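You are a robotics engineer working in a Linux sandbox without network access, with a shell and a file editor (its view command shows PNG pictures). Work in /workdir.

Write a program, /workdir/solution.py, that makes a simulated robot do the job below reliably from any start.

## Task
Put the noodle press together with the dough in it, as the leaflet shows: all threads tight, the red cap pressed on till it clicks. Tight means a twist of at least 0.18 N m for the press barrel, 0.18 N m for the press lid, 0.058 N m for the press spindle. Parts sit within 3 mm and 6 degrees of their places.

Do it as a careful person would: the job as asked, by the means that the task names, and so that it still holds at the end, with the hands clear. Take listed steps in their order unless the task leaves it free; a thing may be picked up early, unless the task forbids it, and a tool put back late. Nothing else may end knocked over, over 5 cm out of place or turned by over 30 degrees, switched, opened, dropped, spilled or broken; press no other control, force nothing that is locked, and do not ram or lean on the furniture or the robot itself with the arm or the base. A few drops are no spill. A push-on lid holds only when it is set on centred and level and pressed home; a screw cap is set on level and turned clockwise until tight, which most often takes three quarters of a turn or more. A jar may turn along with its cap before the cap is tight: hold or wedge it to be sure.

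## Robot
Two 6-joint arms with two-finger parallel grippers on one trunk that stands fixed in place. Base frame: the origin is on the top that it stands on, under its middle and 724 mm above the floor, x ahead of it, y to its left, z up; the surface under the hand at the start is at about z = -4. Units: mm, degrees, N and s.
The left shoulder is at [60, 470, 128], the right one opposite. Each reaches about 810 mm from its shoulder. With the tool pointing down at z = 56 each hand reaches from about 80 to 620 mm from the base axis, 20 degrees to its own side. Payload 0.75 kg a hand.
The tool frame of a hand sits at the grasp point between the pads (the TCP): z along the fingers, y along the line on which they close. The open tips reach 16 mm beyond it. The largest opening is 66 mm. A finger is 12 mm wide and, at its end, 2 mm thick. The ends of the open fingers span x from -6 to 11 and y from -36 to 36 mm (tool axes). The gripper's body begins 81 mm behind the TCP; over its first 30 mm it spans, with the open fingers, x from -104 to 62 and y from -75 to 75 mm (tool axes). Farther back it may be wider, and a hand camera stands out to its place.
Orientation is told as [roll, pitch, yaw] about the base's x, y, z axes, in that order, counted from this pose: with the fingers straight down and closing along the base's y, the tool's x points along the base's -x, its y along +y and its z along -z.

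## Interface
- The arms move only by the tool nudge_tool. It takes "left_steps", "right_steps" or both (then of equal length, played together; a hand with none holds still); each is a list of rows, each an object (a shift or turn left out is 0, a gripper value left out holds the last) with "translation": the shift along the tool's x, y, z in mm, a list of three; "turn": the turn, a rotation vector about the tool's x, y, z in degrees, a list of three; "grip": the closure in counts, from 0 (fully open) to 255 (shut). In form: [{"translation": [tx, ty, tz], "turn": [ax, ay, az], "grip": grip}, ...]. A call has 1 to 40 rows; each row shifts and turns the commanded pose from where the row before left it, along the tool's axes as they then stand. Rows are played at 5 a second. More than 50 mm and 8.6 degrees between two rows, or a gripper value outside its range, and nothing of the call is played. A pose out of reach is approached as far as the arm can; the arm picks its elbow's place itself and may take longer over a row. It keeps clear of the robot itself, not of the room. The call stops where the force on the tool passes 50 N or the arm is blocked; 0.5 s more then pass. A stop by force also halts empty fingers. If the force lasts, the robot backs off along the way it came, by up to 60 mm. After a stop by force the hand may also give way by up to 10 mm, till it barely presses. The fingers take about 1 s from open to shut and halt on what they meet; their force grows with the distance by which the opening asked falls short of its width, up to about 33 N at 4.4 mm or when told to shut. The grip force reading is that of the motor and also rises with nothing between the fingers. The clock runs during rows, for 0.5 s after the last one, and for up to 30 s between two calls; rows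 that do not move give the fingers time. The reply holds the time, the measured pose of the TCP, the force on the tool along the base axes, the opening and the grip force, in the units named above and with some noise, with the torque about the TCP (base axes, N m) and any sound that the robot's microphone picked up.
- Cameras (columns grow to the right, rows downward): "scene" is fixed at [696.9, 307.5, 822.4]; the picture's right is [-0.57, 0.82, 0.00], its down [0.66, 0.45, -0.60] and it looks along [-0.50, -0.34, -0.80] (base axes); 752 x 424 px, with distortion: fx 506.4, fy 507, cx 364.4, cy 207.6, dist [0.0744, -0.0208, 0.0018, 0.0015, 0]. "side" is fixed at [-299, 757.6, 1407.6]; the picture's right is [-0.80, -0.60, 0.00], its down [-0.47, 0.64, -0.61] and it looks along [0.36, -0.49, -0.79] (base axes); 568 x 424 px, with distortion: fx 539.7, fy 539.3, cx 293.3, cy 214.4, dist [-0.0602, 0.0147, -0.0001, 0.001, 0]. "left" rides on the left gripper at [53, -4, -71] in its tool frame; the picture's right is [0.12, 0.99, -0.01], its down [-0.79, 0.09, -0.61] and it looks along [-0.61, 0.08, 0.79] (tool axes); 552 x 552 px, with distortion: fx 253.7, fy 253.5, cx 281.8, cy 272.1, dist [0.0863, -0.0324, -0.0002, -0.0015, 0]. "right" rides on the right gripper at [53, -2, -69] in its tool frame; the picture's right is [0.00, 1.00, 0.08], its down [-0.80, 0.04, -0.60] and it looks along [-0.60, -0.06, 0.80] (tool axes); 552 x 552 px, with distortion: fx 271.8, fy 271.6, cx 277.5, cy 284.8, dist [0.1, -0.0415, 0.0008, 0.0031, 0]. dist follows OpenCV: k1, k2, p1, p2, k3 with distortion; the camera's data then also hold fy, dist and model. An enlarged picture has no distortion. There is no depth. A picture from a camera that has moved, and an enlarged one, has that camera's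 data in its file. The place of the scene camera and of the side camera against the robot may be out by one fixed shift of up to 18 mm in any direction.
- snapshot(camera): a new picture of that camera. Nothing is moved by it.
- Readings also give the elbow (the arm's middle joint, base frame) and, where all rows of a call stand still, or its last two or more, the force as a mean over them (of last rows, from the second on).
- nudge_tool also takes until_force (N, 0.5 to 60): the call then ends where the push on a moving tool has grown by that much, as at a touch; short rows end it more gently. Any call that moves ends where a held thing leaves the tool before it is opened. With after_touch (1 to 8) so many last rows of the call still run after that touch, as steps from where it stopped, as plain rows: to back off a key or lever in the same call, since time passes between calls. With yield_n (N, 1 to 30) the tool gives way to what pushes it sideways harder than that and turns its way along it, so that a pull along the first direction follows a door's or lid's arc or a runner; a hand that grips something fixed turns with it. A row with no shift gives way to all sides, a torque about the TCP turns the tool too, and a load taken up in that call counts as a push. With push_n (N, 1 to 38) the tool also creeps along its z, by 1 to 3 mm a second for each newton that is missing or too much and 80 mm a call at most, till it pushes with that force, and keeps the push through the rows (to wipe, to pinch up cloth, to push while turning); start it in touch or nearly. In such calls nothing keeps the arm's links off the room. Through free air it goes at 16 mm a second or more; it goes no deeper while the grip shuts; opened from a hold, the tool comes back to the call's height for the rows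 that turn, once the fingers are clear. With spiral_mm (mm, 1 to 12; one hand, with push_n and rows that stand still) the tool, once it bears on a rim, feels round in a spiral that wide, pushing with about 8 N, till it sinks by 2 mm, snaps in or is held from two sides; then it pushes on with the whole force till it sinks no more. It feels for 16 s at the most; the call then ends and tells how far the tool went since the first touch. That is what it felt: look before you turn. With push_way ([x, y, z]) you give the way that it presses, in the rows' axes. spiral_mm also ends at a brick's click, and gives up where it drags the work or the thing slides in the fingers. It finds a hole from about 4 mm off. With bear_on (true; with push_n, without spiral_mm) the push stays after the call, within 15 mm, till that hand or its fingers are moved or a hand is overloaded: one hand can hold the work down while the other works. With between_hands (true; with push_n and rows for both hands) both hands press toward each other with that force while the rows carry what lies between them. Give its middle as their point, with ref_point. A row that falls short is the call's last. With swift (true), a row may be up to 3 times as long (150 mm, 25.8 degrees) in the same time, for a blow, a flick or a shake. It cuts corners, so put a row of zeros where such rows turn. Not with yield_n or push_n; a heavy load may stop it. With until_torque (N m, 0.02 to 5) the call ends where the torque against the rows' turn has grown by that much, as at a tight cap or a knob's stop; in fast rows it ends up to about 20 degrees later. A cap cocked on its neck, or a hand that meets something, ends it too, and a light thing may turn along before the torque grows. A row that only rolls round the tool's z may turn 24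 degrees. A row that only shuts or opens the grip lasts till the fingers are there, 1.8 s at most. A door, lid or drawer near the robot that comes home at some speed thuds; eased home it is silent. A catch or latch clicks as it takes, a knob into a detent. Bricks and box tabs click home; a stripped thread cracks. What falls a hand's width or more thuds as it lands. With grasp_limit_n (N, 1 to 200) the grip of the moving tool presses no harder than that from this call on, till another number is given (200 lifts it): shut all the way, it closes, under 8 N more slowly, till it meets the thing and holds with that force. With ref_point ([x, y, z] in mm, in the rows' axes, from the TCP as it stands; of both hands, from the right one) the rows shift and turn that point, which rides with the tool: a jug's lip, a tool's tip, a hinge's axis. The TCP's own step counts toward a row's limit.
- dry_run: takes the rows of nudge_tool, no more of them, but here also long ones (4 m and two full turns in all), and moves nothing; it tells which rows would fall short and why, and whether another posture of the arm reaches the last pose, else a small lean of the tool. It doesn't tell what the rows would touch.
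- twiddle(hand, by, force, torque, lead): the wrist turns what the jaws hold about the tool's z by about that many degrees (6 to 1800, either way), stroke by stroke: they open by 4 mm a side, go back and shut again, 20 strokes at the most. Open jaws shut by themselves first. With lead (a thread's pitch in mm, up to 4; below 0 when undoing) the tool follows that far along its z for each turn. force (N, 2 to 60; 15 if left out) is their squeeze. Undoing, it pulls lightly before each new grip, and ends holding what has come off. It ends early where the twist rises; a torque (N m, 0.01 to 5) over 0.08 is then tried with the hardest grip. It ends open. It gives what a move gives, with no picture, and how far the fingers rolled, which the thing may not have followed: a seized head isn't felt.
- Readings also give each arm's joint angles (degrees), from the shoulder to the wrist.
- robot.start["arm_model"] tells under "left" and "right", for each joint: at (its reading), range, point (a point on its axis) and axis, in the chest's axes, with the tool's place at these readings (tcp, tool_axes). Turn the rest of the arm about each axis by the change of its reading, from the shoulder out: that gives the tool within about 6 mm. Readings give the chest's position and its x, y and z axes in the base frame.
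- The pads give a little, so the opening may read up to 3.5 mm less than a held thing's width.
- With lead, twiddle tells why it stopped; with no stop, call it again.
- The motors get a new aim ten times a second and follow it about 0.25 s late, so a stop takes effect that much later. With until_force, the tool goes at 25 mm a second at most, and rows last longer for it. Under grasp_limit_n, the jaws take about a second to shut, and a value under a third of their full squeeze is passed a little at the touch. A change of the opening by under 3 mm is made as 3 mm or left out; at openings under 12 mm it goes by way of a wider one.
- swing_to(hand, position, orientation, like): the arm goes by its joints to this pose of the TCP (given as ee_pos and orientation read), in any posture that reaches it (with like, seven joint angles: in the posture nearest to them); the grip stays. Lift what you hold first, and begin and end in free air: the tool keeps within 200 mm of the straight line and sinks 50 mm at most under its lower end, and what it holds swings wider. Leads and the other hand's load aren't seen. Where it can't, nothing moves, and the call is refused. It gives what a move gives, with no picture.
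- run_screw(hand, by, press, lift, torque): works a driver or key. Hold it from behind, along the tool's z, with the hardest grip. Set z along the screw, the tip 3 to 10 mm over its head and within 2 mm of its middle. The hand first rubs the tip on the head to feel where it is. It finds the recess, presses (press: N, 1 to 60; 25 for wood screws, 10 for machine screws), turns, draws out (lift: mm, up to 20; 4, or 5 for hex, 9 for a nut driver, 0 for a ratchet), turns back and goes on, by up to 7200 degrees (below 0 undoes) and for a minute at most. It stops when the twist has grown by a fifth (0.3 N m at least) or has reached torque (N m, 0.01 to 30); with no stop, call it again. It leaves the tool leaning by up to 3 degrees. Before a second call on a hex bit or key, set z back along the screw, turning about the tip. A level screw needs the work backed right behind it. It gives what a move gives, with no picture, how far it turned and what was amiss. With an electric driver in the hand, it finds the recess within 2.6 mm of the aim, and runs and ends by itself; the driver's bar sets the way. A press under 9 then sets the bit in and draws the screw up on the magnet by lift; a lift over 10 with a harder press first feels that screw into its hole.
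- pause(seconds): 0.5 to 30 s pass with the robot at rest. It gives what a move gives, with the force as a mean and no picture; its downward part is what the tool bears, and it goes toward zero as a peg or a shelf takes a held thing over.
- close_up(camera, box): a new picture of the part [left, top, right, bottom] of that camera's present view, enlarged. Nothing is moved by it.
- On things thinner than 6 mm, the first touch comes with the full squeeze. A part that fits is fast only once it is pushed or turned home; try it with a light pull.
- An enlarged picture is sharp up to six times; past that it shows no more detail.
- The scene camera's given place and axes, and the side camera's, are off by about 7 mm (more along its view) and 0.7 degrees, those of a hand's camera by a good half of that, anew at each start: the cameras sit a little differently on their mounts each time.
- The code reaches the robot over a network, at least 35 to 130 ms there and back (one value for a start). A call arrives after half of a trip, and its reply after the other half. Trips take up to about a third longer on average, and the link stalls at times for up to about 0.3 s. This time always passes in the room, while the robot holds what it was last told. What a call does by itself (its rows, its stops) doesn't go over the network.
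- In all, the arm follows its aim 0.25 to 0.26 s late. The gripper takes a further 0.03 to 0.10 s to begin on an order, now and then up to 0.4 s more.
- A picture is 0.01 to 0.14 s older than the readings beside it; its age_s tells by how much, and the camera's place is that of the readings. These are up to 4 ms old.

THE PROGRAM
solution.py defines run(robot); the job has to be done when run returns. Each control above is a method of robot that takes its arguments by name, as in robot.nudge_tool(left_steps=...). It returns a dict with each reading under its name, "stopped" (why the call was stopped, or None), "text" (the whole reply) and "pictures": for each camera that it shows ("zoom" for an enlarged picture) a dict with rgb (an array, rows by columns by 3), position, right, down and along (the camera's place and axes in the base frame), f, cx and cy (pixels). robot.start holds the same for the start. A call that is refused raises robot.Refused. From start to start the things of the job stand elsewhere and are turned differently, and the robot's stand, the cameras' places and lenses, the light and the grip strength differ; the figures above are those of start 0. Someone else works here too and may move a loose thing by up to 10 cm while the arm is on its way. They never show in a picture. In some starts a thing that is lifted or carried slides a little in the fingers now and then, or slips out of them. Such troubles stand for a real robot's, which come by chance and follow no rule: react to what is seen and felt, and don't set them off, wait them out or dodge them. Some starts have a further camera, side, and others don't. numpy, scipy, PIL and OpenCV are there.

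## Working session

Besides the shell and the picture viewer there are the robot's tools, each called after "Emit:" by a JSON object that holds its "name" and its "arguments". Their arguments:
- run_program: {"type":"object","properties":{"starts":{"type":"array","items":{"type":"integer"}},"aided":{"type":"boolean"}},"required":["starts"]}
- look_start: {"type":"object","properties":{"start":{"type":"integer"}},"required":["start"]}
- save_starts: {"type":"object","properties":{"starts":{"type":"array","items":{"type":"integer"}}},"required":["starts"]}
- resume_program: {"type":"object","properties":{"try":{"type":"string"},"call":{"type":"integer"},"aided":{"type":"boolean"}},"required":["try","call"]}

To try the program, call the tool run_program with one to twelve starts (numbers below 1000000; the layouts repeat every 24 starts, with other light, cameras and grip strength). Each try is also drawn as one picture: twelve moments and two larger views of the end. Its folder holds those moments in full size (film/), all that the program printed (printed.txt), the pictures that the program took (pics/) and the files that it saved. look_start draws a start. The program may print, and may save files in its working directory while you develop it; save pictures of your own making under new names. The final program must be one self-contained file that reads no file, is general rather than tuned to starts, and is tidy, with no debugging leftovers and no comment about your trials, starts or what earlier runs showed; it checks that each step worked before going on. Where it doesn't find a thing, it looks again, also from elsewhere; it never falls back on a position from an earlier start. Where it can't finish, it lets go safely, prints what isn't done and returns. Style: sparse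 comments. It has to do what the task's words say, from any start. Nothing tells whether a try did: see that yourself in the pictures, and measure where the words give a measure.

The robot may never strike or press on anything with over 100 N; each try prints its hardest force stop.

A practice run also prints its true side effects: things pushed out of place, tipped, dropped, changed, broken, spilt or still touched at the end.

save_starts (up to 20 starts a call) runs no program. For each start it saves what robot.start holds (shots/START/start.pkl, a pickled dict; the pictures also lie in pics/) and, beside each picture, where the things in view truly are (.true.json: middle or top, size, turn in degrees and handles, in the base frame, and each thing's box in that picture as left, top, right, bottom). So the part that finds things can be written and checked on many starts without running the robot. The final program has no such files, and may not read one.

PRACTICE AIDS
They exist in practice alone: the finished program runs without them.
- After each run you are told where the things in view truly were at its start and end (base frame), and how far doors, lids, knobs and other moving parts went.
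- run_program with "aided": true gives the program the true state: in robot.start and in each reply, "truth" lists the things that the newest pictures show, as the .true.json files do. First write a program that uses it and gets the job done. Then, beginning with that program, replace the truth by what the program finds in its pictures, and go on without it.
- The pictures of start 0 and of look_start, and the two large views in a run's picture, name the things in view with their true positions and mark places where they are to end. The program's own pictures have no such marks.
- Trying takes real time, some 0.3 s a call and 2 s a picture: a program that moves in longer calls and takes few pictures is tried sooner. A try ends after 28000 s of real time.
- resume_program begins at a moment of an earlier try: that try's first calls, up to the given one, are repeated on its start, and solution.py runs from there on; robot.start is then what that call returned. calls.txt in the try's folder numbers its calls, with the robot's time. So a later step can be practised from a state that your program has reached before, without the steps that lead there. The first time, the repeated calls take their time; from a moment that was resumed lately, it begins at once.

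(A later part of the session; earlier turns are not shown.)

```bash
cd /workdir && cat src/d_fit.py
```

```text
# ---------------------------------------------------------------- fitting shapes to edges

class View:
    """A picture without distortion, with the camera's pose and a mask of what the fingers leave free."""

    def __init__(self, rgb, f, centre, pose, free=None):
        self.rgb, self.f, self.centre, self.pose = rgb, f, np.array(centre, float), pose
        self.free = np.ones(rgb.shape[:2], np.uint8) if free is None else free
        self.log = np.log(rgb.astype(np.float32) + 25)
        self.blurs = {}

    @property
    def eye(self):
        return self.pose[:3, 3]

    def project(self, points):
        p = (np.asarray(points, float) - self.eye) @ self.pose[:3, :3]
        return p[..., :2] / np.maximum(p[..., 2:], 1e-3) * self.f + self.centre

    def rays(self, pixels):
        p = (np.asarray(pixels, float) - self.centre) / self.f
        return np.concatenate([p, np.ones_like(p[..., :1])], axis=-1) @ self.pose[:3, :3].T

    def on_level(self, pixels, z):
        rays = self.rays(pixels)
        return self.eye + rays * (z - self.eye[2]) / np.minimum(rays[..., 2:], -1e-3)

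    def shows(self, points):
        return lookup(self.free, self.project(points)) > 0

    def pixel_size(self, point):
        return float((point - self.eye) @ self.pose[:3, 2]) / self.f

    def blurred(self, sigma):
        if sigma not in self.blurs:
            self.blurs[sigma] = cv2.GaussianBlur(self.log, (0, 0), sigma)
        return self.blurs[sigma]

    def slants(self, sigma):
        """At each pixel, the doubled angle of the edge there as a vector, short where the edge is faint."""
        if -sigma not in self.blurs:
            dy, dx = np.gradient(self.blurred(0.7 * sigma), axis=(0, 1))
            power = (dx * dx + dy * dy).sum(2, keepdims=True) + (0.04 / sigma) ** 2
            field = np.dstack([(dx * dx - dy * dy).sum(2), (2 * dx * dy).sum(2)]) / power
            self.blurs[-sigma] = cv2.GaussianBlur(field, (0, 0), 0.7 * sigma) * self.free[..., None]
        return self.blurs[-sigma]

    def crossings(self, pixels, normals, reach, most=8):
        """Offsets and strengths of the sharp edges met along each normal."""
        pitch = max(1, round(reach / 14))
        offsets = np.arange(-math.ceil(reach / pitch) - 3, math.ceil(reach / pitch) + 4) * pitch
        line = pixels[:, None] + offsets[:, None] * normals[:, None]
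        image, aside = self.blurred(0.6 * pitch), normals[:, None, ::-1] * [pitch, -pitch]
        profile = np.mean([cv2.remap(image, np.float32(line + k * aside), None, cv2.INTER_LINEAR,
                                     borderMode=cv2.BORDER_REPLICATE) for k in (-3, -1.5, 0, 1.5, 3)], axis=0)
        slope = np.gradient(profile, axis=1)
        tint = slope - slope.mean(axis=2, keepdims=True)
        slope = np.sqrt((slope ** 2 + 3 * tint ** 2).mean(axis=2))
        sharp = slope - cv2.erode(slope, np.ones((1, 7), np.uint8))
        left, mid, right = slope[:, :-2], slope[:, 1:-1], slope[:, 2:]
        peak = (mid > left) & (mid >= right) & (lookup(self.free, line[:, 1:-1]) > 0)
        strength = peak * sharp[:, 1:-1] ** 2 / (sharp[:, 1:-1] ** 2 + 0.018 ** 2)
        at = offsets[1:-1] + peak * pitch * (right - left) / np.maximum(2 * (2 * mid - left - right), 1e-9)
        best = np.argsort(-strength, axis=1)[:, :most]
        return np.take_along_axis(at, best, 1), np.take_along_axis(strength, best, 1)


def lookup(image, pixels):
    u, v = np.moveaxis(np.rint(np.clip(pixels, -1, 1e5)).astype(int), -1, 0)
    inside = (u >= 0) & (v >= 0) & (u < image.shape[1]) & (v < image.shape[0])
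    return image[v * inside, u * inside] * inside.reshape(inside.shape + (1,) * (image.ndim - 2))


def outline(view, body, others=(), spacing=6.0):
    """The body's unhidden edge points, with their pixels and their normals in the picture."""
    step = max(0.8, spacing * abs(view.pixel_size(body.pose[:3, 3])))
    points, tangents, spot = body.edges(view.eye, step)
    seen = view.shows(points)
    for other in others:
        seen[seen] = ~other.hides(points[seen] + 0.3 * unit(view.eye - points[seen]), view.eye)
    points, pixels = points[seen], view.project(points[seen])
    normals = unit(view.project(points + 0.01 * tangents[seen]) - pixels)[:, ::-1] * [1, -1]
    return points, pixels, normals, spot[seen]


def agreement(view, bodies, shifts, sigma, others=(), most=120):
    """How well the bodies' outline agrees with the view's edges, for each of many shifts."""
    points, _, normals, _ = map(np.concatenate, zip(*[outline(view, body, [*bodies[:k], *bodies[k + 1:], *others])
                                                      for k, body in enumerate(bodies)]))
    if len(points) < 10:
        return np.zeros(len(shifts))
    some = np.linspace(0, len(points) - 1, min(most, len(points))).astype(int)
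    nx, ny = normals[some].T
    found = lookup(view.slants(sigma), view.project(points[some] + shifts[:, None]))
    return (found * np.c_[nx * nx - ny * ny, 2 * nx * ny]).sum(2).mean(1)


def likeliest(view, guesses, shifts, others=()):
    """The guess, a list of bodies, that agrees best with the view when moved by one of the evenly spaced shifts."""
    sigma = min(0.8 * length(shifts[1] - shifts[0]) / abs(view.pixel_size(guesses[0][-1].pose[:3, 3])), 8)
    marks = np.array([agreement(view, bodies, shifts, sigma, others) for bodies in guesses])
    which, where = np.unravel_index(np.argmax(marks), marks.shape)
    return [Body(body.solids, shift(*shifts[where]) @ body.pose, body.scale) for body in guesses[which]]


def level_grid(reach, pitch):
    steps = np.arange(-math.ceil(reach / pitch), math.ceil(reach / pitch) + 1) * pitch
    return np.stack(np.meshgrid(steps, steps, [0.0]), -1).reshape(-1, 3)


class Fit:
    """Finds the x, within spread of zero, for which the bodies place(x) lie best on the views' edges."""

    def __init__(self, views, place, spread, others=(), rounds=(1, 0.5, 0.2, 0.05), paired=False):
        self.views, self.place, self.others, self.paired = views, place, list(others), paired
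        self.spread = np.array(spread, float)
        self.u = np.zeros(len(spread))
        self.support, self.count = 0.0, 0
        self.random = np.random.default_rng(0)
        for share in rounds:
            self.improve(share)
        self.x = self.u * self.spread
        self.bodies = place(self.x)

    def measure(self, share):
        bodies = self.place(self.u * self.spread)
        nudged = [self.place((self.u + 1e-3 * e) * self.spread) for e in np.eye(len(self.u))]
        for k, body in enumerate(bodies):
            for view in [self.views[k]] if self.paired else self.views:
                points, pixels, normals, _ = outline(view, body, bodies[:k] + bodies[k + 1:] + self.others)
                if len(points) < 5:
                    continue
                local = carry(inv(body.pose), points) / body.scale
                slope = np.array([((view.project(carry(b[k].pose, local * b[k].scale)) - pixels) * normals).sum(1)
                                  for b in nudged]).T * 1e3
                wobble = share * math.sqrt((slope ** 2).sum(1).mean())
                blur = max(0.7, 0.2 * wobble, body.solids[0].rough / view.pixel_size(points.mean(0)))
                at, strength = view.crossings(pixels, normals, min(max(2.5 * wobble + 3, 3 * blur), 60))
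                yield slope / blur, at / blur, strength

    def improve(self, share):
        found = list(self.measure(share))
        if not found:
            self.support, self.count = 0.0, 0
            return
        slope, at, strength = map(np.concatenate, zip(*found))
        size = len(self.u)
        trust = min(0.5, 80 / len(at))

        def match(steps, width):
            return strength * np.exp(-0.5 * ((at - (steps @ slope.T)[..., None]) / width) ** 2)

        def merit(steps, width):
            return trust * match(steps, width).max(2).sum(1) - 0.25 * ((self.u + steps) ** 2).sum(1)

        steps = self.random.normal(0, share, (150 if share > 0.1 else 5, size))
        steps = np.vstack([np.zeros(size), steps[np.argsort(-merit(steps, 2.0))[:11]]])
        for width in (2.0, 2.0, 1.6, 1.3, 1.0, 1.0, 1.0):
            weights = match(steps, width)
            weights /= weights.sum(2, keepdims=True) + 0.25
            total = weights.sum(2)
            stiffness = trust * (slope.T * total[:, None]) @ slope
            pull = trust * (weights * at).sum(2) @ slope - 0.5 * self.u
            steps = np.linalg.solve(stiffness + 0.5 * np.eye(size), pull[..., None])[..., 0]
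        best = int(np.argmax(merit(steps, 1.0)))
        self.u = self.u + steps[best]
        self.support, self.count = float(match(steps[best:best + 1], 1.5).max(2).mean()), len(at)
        self.covariance = np.linalg.inv(stiffness[best] + 0.01 * np.eye(size)) * np.outer(self.spread, self.spread)


def fit_rigid(views, bodies, centre, spread, others=()):
    """Fit the bodies as one, shifting them along and turning them about the axes of centre."""
    def motion(x):
        return centre @ moved(np.eye(4), x) @ inv(centre)

    fit = Fit(views, lambda x: [Body(b.solids, motion(x) @ b.pose, b.scale) for b in bodies], spread, others,
              rounds=(1, 0.6, 0.3, 0.12, 0.05))
    fit.motion = motion(fit.x)
    return fit
```

```bash
cd /workdir && cat src/e_arm.py src/f_calib.py
```

```text
# ---------------------------------------------------------------- arms

LINKS = np.array([[0, 0, 0], [0, 0, 0], [59.55, 0, 300], [0, 0, 200], [0, 0, 100], [0, 0, 199.72]])
JOINT_AXES = (Z, Y, Y, Z, Y, Z)
JOINT_LOW = np.radians([-170, -23, 26, -130, 14, -171])
JOINT_HIGH = np.radians([170, 66, 165, 130, 123, 171])
USUAL_JOINTS = np.radians([0, 20, 70, 0, 90, 0])
# Prior spread of joint offsets, joint gains, sag per N m, base shift and camera mount.
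ERROR_SPREAD = np.r_[np.radians([2, 1, 1, 4, 2.5, 1.5]), [0.003] * 6, np.radians([0.03, 0.1]),
                     [1.5] * 3, [0.4, 0.3, 0.6], np.radians([0.1] * 3)]
GIVE = np.radians([0, 0.165, 0.14, 0.5, 0.5, 0])
WIDEST = 66.0


class Trouble(Exception):
    """A step did not go as planned."""


class Kinematics:
    """One arm's chain, as its motors read it and, with the estimated errors, as it truly stands."""

    def __init__(self, shoulder):
        self.shoulder = shoulder
        self.errors = np.zeros(len(ERROR_SPREAD))

    def forward(self, q):
        axes, at, lines = np.eye(3), self.shoulder, []
        for link, axis, angle in zip(LINKS, JOINT_AXES, q):
            at = at + axes @ link
            axes = axes @ rot(axis * angle)
            lines.append((axes @ axis, at))
        return frame(axes, at), *np.swapaxes(lines, 0, 1)

    def inverse(self, pose, roll=0.0):
        wrist = pose[:3, 3] - LINKS[5, 2] * pose[:3, 2] - self.shoulder
        upper, fore, far = length(LINKS[2]), 300.0, length(wrist)
        crook = math.atan2(LINKS[2, 0], LINKS[2, 2])
        bend = math.acos(min(1.0, (far ** 2 - upper ** 2 - fore ** 2) / (2 * upper * fore)))
        lean = math.acos(wrist[2] / far) - math.atan2(fore * math.sin(bend), upper + fore * math.cos(bend))
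        waist = math.atan2(wrist[1], wrist[0])
        m = (rot(Z * waist) @ rot(Y * (lean + bend))).T @ pose[:3, :3]
        return np.array([waist, lean - crook, bend + crook, math.atan2(m[1, 2], m[0, 2]),
                         math.acos(np.clip(m[2, 2], -1, 1)),
                         roll + wrapped(math.atan2(m[2, 1], -m[2, 0]) - roll, 2 * math.pi)])

    def jacobian(self, q, point):
        _, axes, origins = self.forward(q)
        return np.hstack([np.cross(axes, point - origins), axes]).T

    def gravity(self, q, load=0.0):
        pose, axes, o = self.forward(q)
        centres = np.array([0.3 * o[1] + 0.7 * o[2], (o[2] + o[3]) / 2, (o[3] + o[4]) / 2,
                            carry(pose, [-8, 0, -116]), o[5]])
        weights = 0.00981 * np.array([0.8, 0.32, 0.41, 0.72, load]) * (np.arange(1, 6) >= np.arange(6)[:, None])
        lever = weights @ centres - weights.sum(1)[:, None] * o
        return lever[:, 0] * axes[:, 1] - lever[:, 1] * axes[:, 0]

    def error_terms(self, q, load):
        return np.hstack([np.eye(6), np.diag(q - USUAL_JOINTS), np.diag(self.gravity(q, load) - 4)[:, 1:3]])

    def true_pose(self, q, load=0.0):
        return shift(*self.errors[14:17]) @ self.forward(q + self.error_terms(q, load) @ self.errors[:14])[0]

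    def true_inverse(self, pose, roll=0.0, load=0.0):
        q = self.inverse(shift(*-self.errors[14:17]) @ pose, roll)
        return q - self.error_terms(q - self.errors[:6], load) @ self.errors[:14]

    def lag(self, q, load):
        """How far the joints' aims have to lead them: against gravity, and either way against friction."""
        torque = self.gravity(q, load)
        return -GIVE * torque, np.radians([0.27, 0.12 + 0.075 * abs(torque[1]), 0.42, 0.07, 0.05, 0.25])


def within_limits(q, margin=0.0):
    return bool(np.all(q > JOINT_LOW + math.radians(margin)) and np.all(q < JOINT_HIGH - math.radians(margin)))


def dense(stops):
    return np.vstack([stops[0]] + [np.linspace(a, b, 2 + int((abs(b - a) * [20, 20, 20, 8, 8, 6]).max()))[1:]
                                   for a, b in zip(stops, stops[1:])])


def row(step):
    return {"translation": step[:3, 3].tolist(), "turn": np.degrees(rotvec(step)).tolist()}


class Arm(Kinematics):
    def __init__(self, robot, name):
        start, model = robot.start, robot.start["arm_model"][name]
        chest = frame(np.array(start["chest axes"]).T, start["chest position"])
        super().__init__(np.round(chest[:3, 3]) + model["point"][1])
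        self.robot, self.name, self.side = robot, name, np.sign(self.shoulder[1])
        self.lens = start["pictures"].get(name) or robot.snapshot(camera=name)["pictures"][name]
        tool = chest @ frame(np.array(model["tool_axes"]).T, model["tcp"])
        self.given_mount = inv(frame(rot(rotvec(tool)), tool[:3, 3])) @ camera_pose(self.lens)
        self.mount = self.given_mount
        self.load, self.held = 0.0, None
        self.read(start)
        self.forget_aim()

    def read(self, reply):
        self.reply = reply
        self.gap = reply[self.name + "_finger_gap"]
        axes = Rotation.from_euler("xyz", reply[self.name + "_orientation"], degrees=True).as_matrix() @ DOWN
        pose = frame(axes, reply[self.name + "_ee_pos"])
        q = np.radians(np.delete(reply[self.name + "_joint angles"], 2))
        q[[0, 3, 5]] *= -self.side
        weight = np.repeat([1 / 0.08, 1 / 0.0007], 3)
        self.q = q + np.linalg.lstsq(np.vstack([self.jacobian(q, pose[:3, 3]) * weight[:, None], np.eye(6) / 0.0005]),
                                     np.r_[difference(pose, self.forward(q)[0]) * weight, np.zeros(6)], rcond=None)[0]
        return reply

    @property
    def tool(self):
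        return self.true_pose(self.q, self.load)

    @property
    def camera(self):
        return self.tool @ moved(self.mount, self.errors[17:])

    def joints_for(self, pose, roll=None):
        return self.true_inverse(pose, self.q[5] if roll is None else roll, self.load)

    def play(self, rows, **options):
        self.read(self.robot.nudge_tool(**{self.name + "_steps": rows}, **options))
        if self.reply["stopped"] or "push_n" in options:
            self.forget_aim()
        return self.reply

    def forget_aim(self):
        self.aim, self.unsure = self.q + self.lag(self.q, self.load)[0], True

    def steer(self, aims, still=1, **options):
        """Play rows through these joint aims."""
        poses = [self.forward(q)[0] for q in [self.aim, *aims]]
        rows = [row(inv(a) @ b) for a, b in zip(poses, poses[1:])] + [{}] * still
        self.aim = aims[-1]
        for first in range(0, len(rows), 40):
            if self.play(rows[first:first + 40], **options)["stopped"]:
                raise Trouble(f"the {self.name} arm was stopped: {self.reply['stopped']}")

    def follow(self, path, speed=30.0, free=True):
        """Follow a path of joint readings, at most speed mm a row, easing in and out."""
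        path = dense([self.q, *path])
        poses = [self.forward(q)[0] for q in path]
        steps = np.array([difference(b, a) for a, b in zip(poses, poses[1:])])
        cost = np.maximum(np.linalg.norm(steps[:, :3], axis=1) / speed, np.linalg.norm(steps[:, 3:], axis=1) / 0.125)
        cost = np.r_[0, np.cumsum(cost + 1e-6)]
        pace = np.convolve(np.ones(math.ceil(cost[-1])), np.ones(3 if cost[-1] * speed > 12 else 2))
        marks = np.cumsum(pace) / pace.sum() * cost[-1]
        aims, last = [], self.q
        sag, friction = self.lag(last, self.load)
        way = np.clip((self.aim - last - sag) / friction, -1, 1)
        for q in np.array([np.interp(marks, cost, joint) for joint in path.T]).T:
            sag, friction = self.lag(q, self.load)
            way, last = np.clip(way + 6 * (q - last) / friction, -1, 1), q
            aims.append(q + sag + 0.95 * way * friction)
        self.steer(aims)
        if free:
            self.learn_aim(poses[-1])

    def learn_aim(self, expected):
        """The commanded pose cannot be read, so it is tracked by where free moves end."""
        miss = difference(self.forward(self.q)[0], expected)
        self.unsure |= length(miss[:3]) > 5 or length(miss[3:]) > 0.025
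        miss *= 1 if self.unsure else np.repeat([0.4, 0.15], 3)
        self.aim, self.unsure = self.inverse(moved(self.forward(self.aim)[0], miss), self.aim[5]), False

    def line(self, start, goal, roll):
        step = difference(goal, start)
        path = []
        for share in np.linspace(0, 1, 2 + int(length(step[:3]) / 12 + length(step[3:]) / 0.1))[1:]:
            path.append(self.joints_for(moved(start, share * step), roll))
            roll = path[-1][5]
        return path

    def glide(self, goal, speed=12.0, free=True):
        self.follow(self.line(self.tool, goal, self.q[5]), speed, free)

    def miss(self, goal, point):
        return difference(goal @ shift(*point), self.tool @ shift(*point))

    def settle(self, goal, point, across, height, tries=6):
        """Come down to the goal. The joints stick on short moves, so a miss is mended by a new approach."""
        for attempt in range(tries):
            if attempt:
                self.glide(shift(z=9) @ goal, 6, free=False)
            self.glide(goal, 6 if attempt else 10)
            miss, slack = self.miss(goal, point), 1 + 0.12 * attempt
            if length(miss[:2]) < across * slack and abs(miss[2]) < height * slack and length(miss[3:]) < 0.02:
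                return True
        return False

    def bear(self, force):
        """Press straight down from where the tool stands, with about this force."""
        torque = -force / 1000 * self.jacobian(self.q, self.forward(self.q)[0][:3, 3])[2]
        sag, friction = self.lag(self.q, self.load)
        aim = self.q + sag + GIVE * torque + 0.6 * friction * np.clip(torque, -1, 1)
        self.steer(list(np.linspace(self.aim, np.r_[aim[:5], self.aim[5]], 2 + int(force / 5))[1:]), still=0)

    def set_gap(self, gap, force=200):
        grip = int(np.clip(round(255 * (1 - gap / WIDEST)), 0, 255))
        self.play([{"grip": grip}, {}, {}], grasp_limit_n=force)

    def snap(self, points=None):
        """A picture from the hand's camera, enlarged round the given points."""
        lens, size = self.lens, self.lens["rgb"].shape[0]
        box = [0, 0, size, size]
        if points is not None:
            p = carry(inv(self.camera), points)
            p = np.clip(p[:, :2] / np.maximum(p[:, 2:], 5), -1.15, 1.15)
            r = np.minimum((p ** 2).sum(1, keepdims=True), 1.3)
            p = p * (1 + lens["dist"][0] * r + lens["dist"][1] * r * r) * lens["f"] + [lens["cx"], lens["cy"]]
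            side = int(np.clip(np.ptp(p, axis=0).max(), size / 5, size))
            left, top = np.clip((p.min(0) + p.max(0) - side) / 2, 0, size - side).astype(int).tolist()
            box = [left, top, left + side, top + side]
        picture = self.robot.close_up(camera=self.name, box=box)["pictures"]["zoom"]
        self.q = self.inverse(camera_pose(picture) @ inv(self.given_mount), self.q[5])
        view = View(picture["rgb"], picture["f"], (picture["cx"], picture["cy"]), self.camera)
        Fingers(self.gap).cover(view, self.tool)
        return view


def camera_pose(picture):
    axes = np.array([picture["right"], picture["down"], picture["along"]]).T
    return frame(rot(rotvec(axes)), picture["position"])


# ---------------------------------------------------------------- calibration

def calibrate_mount(arm):
    """Find the camera's true place on the hand from the outline of the fingers at two openings."""
    shots = []
    for gap in (24.0, WIDEST):
        arm.set_gap(gap)
        view = arm.snap(carry(arm.tool, [[4, -62, 0], [4, 62, 0]]))
        shots.append((View(view.rgb, view.f, view.centre, arm.given_mount), Fingers(arm.gap)))
    mount, support = fit_mount(shots, arm.given_mount)
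    if support < 0.6:
        raise Trouble(f"the {arm.name} camera does not show its fingers clearly")
    arm.mount = mount


def fit_mount(shots, given):
    grid = np.stack(np.meshgrid(*[np.arange(-n, n + 1, 1.0) for n in (14, 12, 18)]), -1).reshape(-1, 3)
    merit = -1e-4 * (grid ** 2).sum(1)
    for view, fingers in shots:
        points, _, normals, _ = outline(view, Body([fingers], np.eye(4), 1.0))
        normals *= 4 * np.sign(points[:, 1:2])
        grey, pixels = view.blurred(1.5).mean(2), view.project(points[::2] + grid[:, None])
        merit += np.clip(lookup(grey, pixels - normals[::2]) - lookup(grey, pixels + normals[::2]), -0.4, 0.4).mean(1)
    eye, offset = frame(at=given[:3, 3]), shift(*grid[np.argmax(merit)])

    def hand(x):
        return offset @ moved(eye, x) @ inv(eye)

    spread = np.repeat([1.5, 0.005], 3)
    fit = Fit([view for view, _ in shots], lambda x: [Body([f], hand(x), 1.0) for _, f in shots], spread, paired=True)
    return inv(hand(fit.x)) @ given, fit.support


class Calibration:
    """Both arms' errors, the parts' scale and the board's height, from sightings of things upright on the board."""

    def __init__(self, arms):
        self.arms, self.sightings = arms, []
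        self.scale, self.board = 0.955, 7.0

    def add(self, arm, mark, pose, height, covariance):
        """pose is that of the point which lies height (unscaled) above the foot of the thing called mark."""
        seen = inv(arm.camera) @ pose
        seen[:3, 3] /= self.scale
        noise = covariance[:5, :5] + np.diag([0.3, 0.3, 0.4, 0.003, 0.003]) ** 2
        self.sightings.append((arm, arm.q, arm.error_terms(arm.q, arm.load), mark, seen, height,
                               np.linalg.inv(np.linalg.cholesky(noise))))

    def doubt(self, arm):
        """Roughly by how many radians the arm's camera may still be misjudged."""
        return 0.05 / (1 + sum(sighting[0] is arm for sighting in self.sightings)) ** 1.5

    def linearised(self, sighting, marks):
        arm, q, terms, mark, seen, height, whiten = sighting
        size = len(ERROR_SPREAD)
        q = q + terms @ arm.errors[:14]
        tool = arm.forward(q)[0]
        camera = tool @ moved(arm.mount, arm.errors[17:])
        pose = camera @ frame(seen, seen[:3, 3] * self.scale)
        ray, axes = pose[:3, 3] - camera[:3, 3], tool[:3, :3]
        slope = np.zeros((6, 2 * size + 2 + 2 * len(marks)))
        own = slope[:, self.arms.index(arm) * size:]
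        own[:, :14] = arm.jacobian(q, pose[:3, 3]) @ terms
        own[:3, 14:23] = np.hstack([np.eye(3), axes, np.cross(axes.T, ray).T])
        own[3:, 20:23] = axes
        slope[:3, 2 * size:2 * size + 2] = np.c_[ray / self.scale - height * Z, -Z]
        slope[:2, 2 * size + 2 + 2 * marks.index(mark):][:, :2] = -np.eye(2)
        miss = np.r_[pose[:3, 3] + arm.errors[14:17] - (self.board + height * self.scale) * Z, -pose[1, 2], pose[0, 2]]
        return whiten @ slope[:5], whiten @ miss

    def solve(self, rounds=1):
        marks = list(dict.fromkeys(s[3] for s in self.sightings))
        spread = np.r_[ERROR_SPREAD, ERROR_SPREAD, 0.025, 6.0, [1e4] * 2 * len(marks)]
        size = len(ERROR_SPREAD)
        for _ in range(rounds):
            slope, miss = map(np.array, zip(*[self.linearised(s, marks) for s in self.sightings]))
            slope *= spread
            now = np.r_[self.arms[0].errors, self.arms[1].errors, self.scale - 0.955, self.board - 7.0,
                        np.zeros(2 * len(marks))] / spread
            weight = np.ones(len(miss))
            for _ in range(6):
                a = (slope * weight[:, None, None]).reshape(-1, len(now))
                step = -np.linalg.solve(a.T @ a + np.eye(len(now)), a.T @ (miss * weight[:, None]).ravel() + now)
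                self.misses = ((miss + slope @ step) ** 2).sum(1)
                weight = (1 + self.misses / 12) ** -0.5
            step *= spread
            for k, arm in enumerate(self.arms):
                arm.errors = arm.errors + step[k * size:(k + 1) * size]
            self.scale += step[2 * size]
            self.board += step[2 * size + 1]
```

```bash
cd /workdir && cat src/g_world.py src/h_sight.py
```

```text
# ---------------------------------------------------------------- the parts and the room between them

TIP = np.array([3.0, 0.0, 15.0])


class Part:
    """A part is held where it is width wide, with the fingertips at the height tips.

    Coming down on the press it first meets it at the height entry, and it ends at the height seat.
    """

    def __init__(self, name, solids, tips, width, entry, seat, mass, force=200, twist=0.0):
        self.name, self.solids, self.tips, self.width = name, solids, tips, width
        self.entry, self.seat, self.mass, self.force, self.twist = entry, seat, mass, force, twist
        self.hull = [(s.place, s.a[:, 0].max() * (1.3 if isinstance(s, Square) else 1), *np.sort(s.a[:, 1])[[0, -1]])
                     for s in solids]
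        self.cloud = np.vstack([carry(place, ring(radius, z, 10)) for place, radius, low, high in self.hull
                                for z in np.linspace(low, high, 2 + int((high - low) / 30))])
        self.radius, self.height = np.hypot(*self.cloud.T[:2]).max(), self.cloud[:, 2].max()
        self.anchor, self.base, self.moves = None, None, 0

    def put(self, arm, pose, held=False):
        """Note the pose relative to the arm, so that it gains from later calibration."""
        self.anchor, self.base = (arm, None if held else arm.q, arm.load, inv(arm.tool) @ pose), None

    def attach(self, base, relative):
        self.base = base, relative

    @property
    def pose(self):
        if self.base:
            return self.base[0].pose @ self.base[1]
        arm, q, load, relative = self.anchor
        return (arm.tool if q is None else arm.true_pose(q, load)) @ relative


def ring(radius, z, count):
    angles = np.arange(count) * 2 * math.pi / count
    return np.c_[radius * np.cos(angles), radius * np.sin(angles), np.full(count, z)]


def block(xs, ys, zs):
    return np.stack(np.meshgrid(xs, ys, zs), -1).reshape(-1, 3).astype(float)


def finger_cloud(gap):
    slices = [block(np.linspace(-1.5 - 0.37 * d, 9 + 0.2 * d, 3), gap / 2 + np.linspace(0, 2 + 0.44 * d, 2), [15.5 - d])
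              for d in (0, 8, 18, 30, 45, 60, 78)]
    return np.vstack([points * [1, side, 1] for points in slices for side in (-1, 1)])


PALM = np.vstack([block(np.linspace(-40, 62, 6), np.linspace(-75, 75, 9), [-81, -111]),
                  block([-104, -83, -62], np.linspace(-40, 40, 5), [-81, -111, -140]),
                  block([-45, 0, 45], [-45, 0, 45], [-140, -170, -200]),
                  block([42, 66], [-14, 14], [-68])])


def hull_distance(points, hull):
    """The least distance from the points to cylinders, each given as frame, radius, low and high end."""
    least = math.inf
    for place, radius, low, high in hull:
        x, y, z = carry(inv(place), points).T
        out, along = np.hypot(x, y) - radius, np.maximum(low - z, z - high)
        least = min(least, np.where((out > 0) & (along > 0), np.hypot(out, along), np.maximum(out, along)).min())
    return least


class Bench:
    """Where everything is, and how the arms get about between the things."""

    def __init__(self, robot):
        self.arms = self.left, self.right = [Arm(robot, "left"), Arm(robot, "right")]
        self.calibration = Calibration(self.arms)
        self.parts = [Part("stand", STAND, 65.5, 52.6, 0, 0, 0.3),
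                      Part("die", DIE, 5.5, 45.8, 74, 70, 0.05),
                      Part("barrel", BARREL, 73, 54, 74, 62, 0.12, twist=0.18),
                      Part("dough", DOUGH, 36, 39, 157, 80, 0.06, force=3),
                      Part("piston", PISTON, 15.5, 14, 157, 131, 0.02),
                      Part("lid", LID, 21, 26, 157, 145, 0.06, twist=0.18),
                      Part("spindle", SPINDLE, 55, 21.8, 175, 157, 0.05, twist=0.058),
                      Part("handle", HANDLE, 4.5, 20.8, 248, 224, 0.05),
                      Part("cap", CAP, 4, 19.2, 248, 238, 0.0)]
        (self.stand, self.die, self.barrel, self.dough, self.piston, self.lid, self.spindle, self.handle,
         self.cap) = self.parts
        self.press = [self.stand]
        self.board = shift(318, -28)

    @property
    def scale(self):
        return self.calibration.scale

    @property
    def level(self):
        return self.calibration.board

    def body(self, part, pose=None):
        return Body(part.solids, part.pose if pose is None else pose, self.scale)

    def cloud(self, part, pose=None):
        return carry(part.pose if pose is None else pose, part.cloud * self.scale)

    def middle(self, part, pose=None):
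        return carry(part.pose if pose is None else pose, Z * part.height * self.scale / 2)

    def hull(self, part, pose=None):
        pose, s = part.pose if pose is None else pose, self.scale
        if part is self.handle and part in self.press:
            return [(pose, 66 * s, -part.seat * s, part.height * s)]
        legs = [(pose, 66 * s, 0, 42 * s), (pose, 50 * s, 0, 54 * s)] * (part is self.stand)
        return [(pose @ frame(m, m[:3, 3] * s), r * s, low * s, high * s) for m, r, low, high in part.hull] + legs

    def others(self, *but):
        return [part for part in self.parts if part.anchor and part not in but]

    def obstacles(self, *but):
        post = (shift(), 50, 0, 600)
        return [post] + [cylinder for part in self.others(*but) for cylinder in self.hull(part)]

    def clearance(self, points, obstacles):
        """The least distance from the points to the obstacles and to the leaflet, which leans behind the board."""
        x, y, z = carry(inv(self.board), points).T
        leaflet = np.maximum(0.9 * (170 * self.scale - x) + 0.43 * z, abs(y) - 250)
        return min(hull_distance(points, obstacles), leaflet.min())

    def arm_cloud(self, arm, q, hand):
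        origins = arm.forward(q)[2]
        forearm = np.linspace(origins[2], origins[4], 8)[2:, None] + 32 * np.array([X, -X, Y, -Y, -Z])
        return np.vstack([carry(arm.true_pose(q, arm.load), hand), *forearm])

    def hand_cloud(self, arm):
        held = [carry(inv(arm.tool), self.cloud(arm.held))] if arm.held else []
        return np.vstack([PALM, finger_cloud(arm.gap), *held])

    def raised(self, arm, q, hand, floor):
        """Joints with the hand lifted above floor, and drawn in as far as its reach asks for."""
        pose = arm.forward(q)[0]
        pose[2, 3] += max(0, floor - carry(pose, hand)[:, 2].min())
        wrist = carry(pose, -LINKS[5]) - arm.shoulder
        pose[:2, 3] -= unit(wrist[:2]) * max(0, length(wrist[:2]) - math.sqrt(max(595 ** 2 - wrist[2] ** 2, 9e4)))
        return np.clip(arm.inverse(pose, q[5]), JOINT_LOW, JOINT_HIGH)

    def travel(self, arm, goal):
        """Go to these joints by the lowest way that leaves room."""
        hand, obstacles, ways = self.hand_cloud(arm), self.obstacles(arm.held), []

        def room(path):
            points = np.vstack([self.arm_cloud(arm, q, hand) for q in path])
            return min(self.clearance(points, obstacles), points[:, 2].min() - self.level)

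        wanted = min(25, room([arm.q, goal]) - 2)
        far = np.linalg.norm(carry(arm.tool, hand) - carry(arm.true_pose(goal), hand), axis=1).min() > 60
        for floor in (0, 70, 115, 150, 190, 230, 280)[2 * far:]:
            path = dense([arm.q, *(self.raised(arm, q, hand, self.level + floor) for q in (arm.q, goal)), goal])
            ways.append((room(path), path))
            if ways[-1][0] >= wanted:
                break
        clear, path = max(ways, key=lambda way: way[0])
        if clear < min(wanted - 3, 3):
            raise Trouble(f"the {arm.name} arm has no free way")
        arm.follow(path, 28 if arm.held else 40)

    def park(self, arm):
        rest = np.radians([-8 * arm.side, -15, 100, 0, 95, 0])
        if abs(arm.q - rest).max() > 0.1:
            self.travel(arm, rest)


# ---------------------------------------------------------------- looking

def upright(pose):
    return frame(swing(pose[:3, 2], Z) @ pose, pose[:3, 3])


def lying(pose):
    return abs(pose[2, 2]) < 0.5


class Watcher(Bench):
    """Finds and measures the parts with the hands' cameras."""

    def picture(self, arm, points, margin):
        sideways = np.vstack([arm.camera[:3, :2].T, -arm.camera[:3, :2].T])
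        return arm.snap((points + margin * sideways[:, None]).reshape(-1, 3))

    def resting(self, part):
        pose = part.pose
        if part is self.handle or lying(pose):
            return pose
        half = shift(z=part.height * self.scale / 2)
        return upright(pose @ half) @ inv(half)

    def locate(self, arm, part, reach=6.0):
        """Measure a part that is within reach mm of where it is thought to be."""
        pose = self.resting(part)
        view = self.picture(arm, self.cloud(part, pose), reach + 3)
        others = [self.body(other) for other in self.others(part)]
        pose = likeliest(view, [[self.body(part, pose)]], level_grid(reach, max(1.0, reach / 20)), others)[0].pose
        doubt = self.calibration.doubt(arm)
        spread = np.r_[1.0, 1.0, 1.5 + 80 * doubt, [0.012 + doubt] * 3]
        if part is self.handle or lying(pose):
            spread[3:] += 0.04
        elif part is self.dough:
            spread[2:] *= 0.05
        fit = fit_rigid([view], [self.body(part, pose)], shift(*self.middle(part, pose)), spread, others)
        if part is self.spindle:
            turned = [[self.body(part, fit.bodies[0].pose @ turn(Z, yaw))] for yaw in range(0, 90, 5)]
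            fit = fit_rigid([view], likeliest(view, turned, level_grid(0.4, 0.4), others),
                            shift(*self.middle(part, pose)), [*spread[:5], 0.05], others)
        if fit.support < 0.45 or fit.count < 40:
            return False
        part.put(arm, fit.bodies[0].pose)
        on_board = abs(part.pose[2, 3] - self.level) < 4 + 600 * doubt and part.pose[2, 2] > 0.9
        if part in (self.stand, self.die, self.piston, self.lid) and on_board and fit.support > 0.55:
            self.calibration.add(arm, (part.name, part.moves), part.pose @ shift(z=part.height * self.scale / 2),
                                 part.height / 2, fit.covariance)
            self.calibration.solve(2)
        return True

    def locate_press(self, arm, reach=6.0):
        """Measure what has been built so far, most closely at its top."""
        fixed = [part for part in self.press if part is self.stand or part.twist]
        top = shift(z=(fixed[-1].seat + fixed[-1].height) * self.scale)
        cloud = np.vstack([self.cloud(part) for part in fixed])
        view = self.picture(arm, cloud[cloud[:, 2] > cloud[:, 2].max() - 110], reach + 3)
        others = [self.body(other) for other in self.others(*fixed)]
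        bodies = likeliest(view, [[self.body(part) for part in fixed]], level_grid(reach, max(1.0, reach / 20)), others)
        fit = fit_rigid([view], bodies, bodies[0].pose @ top, [1.0, 1.0, 1.5, 0.012, 0.012, 0.03], others)
        if fit.support < 0.45 or fit.count < 40:
            return False
        self.stand.put(arm, upright(fit.bodies[0].pose @ top) @ inv(top))
        return True

    def measure_held(self, arm):
        """Measure how the held part sits between the fingers, where it may have slid or swung."""
        part, tips = arm.held, arm.tool @ shift(*TIP)
        view = self.picture(arm, self.cloud(part), 12)
        spread = [1.5, 0.1, 0.1, 0.001, 0.001, 0.001] if part is self.dough else [1.5, 1.0, 2.0, 0.03, 0.05, 0.03]
        fit = fit_rigid([view], [self.body(part)], tips, spread)
        if fit.support < 0.65 and part is not self.dough:
            swung = [[self.body(part, tips @ turn(Y, lean) @ inv(tips) @ part.pose)] for lean in range(-24, 25, 3)]
            bodies = likeliest(view, swung, level_grid(10, 1.0) @ tips[:3, [0, 2, 1]].T)
            fit = max(fit, fit_rigid([view], bodies, tips, spread), key=lambda f: f.support)
        if fit.support < 0.45:
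            return False
        part.put(arm, fit.bodies[0].pose, held=True)
        return True

    def vantages(self, arm, part):
        """Joints from which the camera sees the part, with the direction of each view."""
        middle, hand, obstacles, found = self.middle(part), self.hand_cloud(arm), self.obstacles(arm.held), []
        outward = heading(middle - arm.shoulder)
        for yaw in range(-150, 151, 30):
            for lean in (0, 15, 30, 45):
                pose = (shift(*middle) @ turn(Z, outward) @ turn(Y, -lean) @ turn(Z, yaw) @ frame(DOWN)
                        @ shift(-5, 0, -65 - 0.6 * part.radius - 0.5 * part.height))
                q = arm.joints_for(pose, 0)
                if within_limits(q, 2) and self.clearance(self.arm_cloud(arm, q, hand), obstacles) > 30:
                    eye = carry(pose, arm.mount[:3, 3])
                    if hull_distance(np.linspace(middle, eye, 20), self.obstacles(part)) > 10:
                        found.append((q, unit(middle - eye)))
                        break
        return found
```

```bash
cd /workdir && cat src/i_hands.py src/j_press.py
```

```text
# ---------------------------------------------------------------- taking and setting down

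class Handler(Watcher):
    """Takes parts from the board and sets them down again."""

    site = None

    def hand_at(self, pose, hold, yaw):
        height, tilt, depth, aside = hold
        return (pose @ shift(z=height * self.scale) @ turn(Z, yaw) @ turn(Y, tilt) @ frame(DOWN)
                @ shift(-aside, 0, depth - TIP[2]))

    def usual_hold(self, part):
        return part.tips, 0, 0, 0 if part.twist else TIP[0]

    def opening(self, part):
        return min(WIDEST, part.width * self.scale + 16)

    def rise(self, part):
        return part.height - part.tips + 25

    def rate(self, arm, pose, hand, obstacles, rise):
        """A mark for bringing the hand down to this pose; below zero it cannot be done."""
        low = arm.joints_for(pose, 0)
        if not within_limits(low, 4) or not within_limits(arm.joints_for(shift(z=rise) @ pose, low[5]), 2):
            return -100.0
        points = self.arm_cloud(arm, low, hand)
        room = min(self.clearance(points, obstacles), carry(pose, PALM)[:, 2].min() - self.level - 10) - 3
        strain = 0.1 * abs(low[5]) + 0.5 * max(0, 0.9 - low[2]) + max(0, 0.5 - low[4])
        return min(room, 18) / (1 + strain)

    def grasps(self, arm, part, hold, pose=None, ghosts=()):
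        """The best mark and yaw for taking the part with this hold."""
        pose = self.grasp_frame(part) if pose is None else pose
        yaws = [0 if hold[1] > 0 else 180] if lying(pose) else (0, 180) if part is self.handle else range(0, 360, 20)
        hand, obstacles = np.vstack([PALM, finger_cloud(self.opening(part))]), self.obstacles(part) + list(ghosts)
        return max((self.rate(arm, self.hand_at(pose, hold, yaw), hand, obstacles, self.rise(part)), yaw)
                   for yaw in yaws)

    def grasp_frame(self, part):
        pose = self.resting(part)
        if lying(pose):
            return pose @ turn(Z, heading(pose[2, :2]))
        return pose

    def take(self, arm, part, hold):
        self.park(self.arms[arm is self.left])
        mark, yaw = self.grasps(arm, part, hold)
        if mark < 0:
            raise Trouble(f"there is no room to take the {part.name}")
        arm.set_gap(self.opening(part))
        self.travel(arm, arm.joints_for(shift(z=self.rise(part)) @ self.hand_at(self.grasp_frame(part), hold, yaw), 0))
        if not self.locate(arm, part, 12) and not self.locate(arm, part, 40):
            raise Trouble(f"the {part.name} is not where it was")
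        goal = self.hand_at(self.grasp_frame(part), hold, yaw)
        arm.glide(shift(z=12) @ goal)
        arm.settle(goal, TIP, 1.0, 1.2)
        arm.set_gap(0, part.force)
        if abs(arm.gap + 1.5 - part.width * self.scale) > 4:
            raise Trouble(f"the fingers did not close on the {part.name}")
        held = inv(arm.tool) @ self.grasp_frame(part)
        held[1, 3] -= carry(held, Z * hold[0] * self.scale)[1]
        arm.held, arm.load, part.moves = part, part.mass, part.moves + 1
        part.put(arm, arm.tool @ held, held=True)
        arm.glide(shift(z=25) @ arm.tool, 8)
        if not self.measure_held(arm):
            raise Trouble(f"the {part.name} is not in the hand")

    def placing(self, arm, part, grip, spot):
        """The best mark and tool pose for standing the part at this spot."""
        hand, obstacles = np.vstack([PALM, finger_cloud(self.opening(part))]), self.obstacles(part)
        marks = [(self.rate(arm, shift(*spot) @ turn(Z, yaw) @ inv(grip), hand, obstacles, self.rise(part)), yaw)
                 for yaw in range(0, 360, 20)]
        return max(marks)[0], shift(*spot) @ turn(Z, max(marks)[1]) @ inv(grip)

    def set_down(self, arm, spot):
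        part = arm.held
        mark, goal = self.placing(arm, part, inv(arm.tool) @ part.pose, spot)
        if mark < 0:
            raise Trouble(f"there is no room to set the {part.name} down")
        self.travel(arm, arm.joints_for(shift(z=25) @ goal, 0))
        arm.glide(shift(z=8) @ goal, 8)
        arm.glide(shift(z=-3) @ goal, 3, free=False)
        self.let_go(arm)

    def let_go(self, arm, gap=None):
        part = arm.held
        part.put(arm, part.pose)
        arm.held, arm.load = None, 0.0
        arm.bear(0)
        arm.set_gap(gap or self.opening(part))
        arm.glide(arm.tool @ shift(z=-self.rise(part)), 8)


# ---------------------------------------------------------------- fitting parts to the press

FIRST_ROLL, LAST_ROLL = -160.0, 160.0


class Assembler(Handler):
    """Fits parts to the press with the right hand."""

    def rolled(self, pose, roll):
        """The turn about the vertical that gives the tool at this pose this roll of the wrist."""
        return heading(pose[:3, 3] - self.right.shoulder) + 180 - roll - heading(pose[:3, 0])

    def carrying(self, height, roll):
        """The tool's pose that puts the held part on the press's axis at this height."""
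        pose, grip = self.stand.pose @ shift(z=height * self.scale), inv(self.right.held.pose) @ self.right.tool
        return pose @ turn(Z, self.rolled(frame(pose @ grip, pose[:3, 3]), roll)) @ grip

    def offset(self, part):
        """How far the part is from the press's axis, and how far above its seat."""
        x, y, z = carry(inv(self.stand.pose), part.pose[:3, 3])
        return math.hypot(x, y), z - part.seat * self.scale

    def offer(self, roll, across):
        """Bring the held part to just above where it enters the press."""
        arm, part = self.right, self.right.held
        self.travel(arm, arm.joints_for(self.carrying(part.entry + 22, roll) @ shift(x=-12 - part.width / 3), 0))
        if not self.measure_held(arm):
            raise Trouble(f"the {part.name} is not in the hand")
        if not self.locate_press(arm, 10) and not self.locate_press(arm, 40):
            raise Trouble("the press is not where it was")
        if part is self.handle:
            pose = self.carrying(part.entry, roll) @ inv(arm.tool) @ part.pose
            roll += wrapped(heading(pose[:3, 0]) - heading(self.spindle.pose[:3, 0]), 90)
        for attempt in range(1, 5):
            arm.glide(self.carrying(part.entry + 14, roll))
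            arm.settle(self.carrying(part.entry + 4, roll), (inv(arm.tool) @ part.pose)[:3, 3], across, 2)
            if self.locate_press(arm, 2) and self.measure_held(arm) and self.offset(part)[0] < across + 0.3 * attempt:
                return roll
        raise Trouble(f"the {part.name} could not be lined up")

    def join(self, part):
        self.press.append(part)
        part.attach(self.stand, shift(z=part.seat * self.scale)
                    @ turn(Z, heading((inv(self.stand.pose) @ part.pose)[:3, 0])))

    def roll_to(self, roll, pace, **options):
        """Roll the wrist by pace degrees a row; true if the twist stopped it."""
        aim = self.right.aim
        rows = 1 + int(abs(roll - math.degrees(aim[5])) / pace)
        return self.twist(np.linspace(aim, np.r_[aim[:5], math.radians(roll)], rows + 1)[1:], **options)

    def twist(self, aims, **options):
        try:
            self.right.steer(aims, still=0, **options)
        except Trouble:
            if "torque" not in self.right.reply["stopped"]:
                raise
            return True
        return False

    def first_stroke(self):
        """Turn the held part about its own axis, however it sits in the fingers, till its thread has taken."""
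        arm, part = self.right, self.right.held
        height = part.seat + self.offset(part)[1] / self.scale
        path = np.array([arm.joints_for(self.carrying(height, roll), math.radians(roll))
                         for roll in np.linspace(FIRST_ROLL, LAST_ROLL, 40)])
        arm.bear(5)
        self.twist(path[1:] - path[0] + arm.aim, until_torque=0.1)

    def regrip(self, part, roll, tips, width, force=200):
        arm = self.right
        part.put(arm, part.pose)
        arm.held, arm.load = None, 0.0
        arm.bear(0)
        arm.set_gap(width * self.scale + 16)
        self.roll_to(roll, 23)
        if not self.locate(arm, part, 5):
            raise Trouble(f"the {part.name} is not on the press")
        goal = self.hand_at(self.resting(part), (tips, 0, 0, 0), 0)
        goal = goal @ turn(Z, -self.rolled(goal, roll))
        miss = arm.miss(goal, TIP)
        if length(miss[:2]) > 1.0 or abs(miss[2]) > 2 or length(miss[3:5]) > 0.015:
            arm.glide(shift(z=9 - min(miss[2], 0)) @ goal, 6)
            arm.settle(goal, TIP, 1.0, 1.5)
        arm.set_gap(0, force)
        part.put(arm, part.pose, held=True)

    def screw(self, part):
        """Turn the part down, stroke by stroke; gives the torque reading of turning it freely."""
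        arm, readings = self.right, [0.13]
        for _ in range(8):
            self.regrip(part, FIRST_ROLL, part.tips, part.width, 20 if part is self.spindle else 200)
            arm.bear(5)
            if self.roll_to(LAST_ROLL, 15, until_torque=0.035 + part.twist / 3):
                break
            readings.append(arm.reply["right_moment"][2])
        return np.median(readings)

    def tighten(self, part, free):
        """Turn on in small steps, pressing down so that the stand stays, till the twist is well over that asked."""
        arm = self.right
        tips, width = (3, 62) if part is self.lid else (part.tips, part.width)
        for push in (5, 8, 3) if part is self.spindle else (11, 17, 7):
            self.regrip(part, np.clip(math.degrees(arm.q[5]), FIRST_ROLL, 120), tips, width)
            arm.bear(push)
            twists = [0.0]
            while len(twists) < 13 and np.mean(twists[-2:]) < 0.05 + 1.6 * part.twist:
                self.roll_to(math.degrees(arm.aim[5]) + 2, 3)
                twists.append(arm.reply["right_moment"][2] - free)
            if np.convolve(twists, [0.5, 0.5]).max() > 0.03 + 1.3 * part.twist:
                return
        raise Trouble(f"the {part.name} is not tight")
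```

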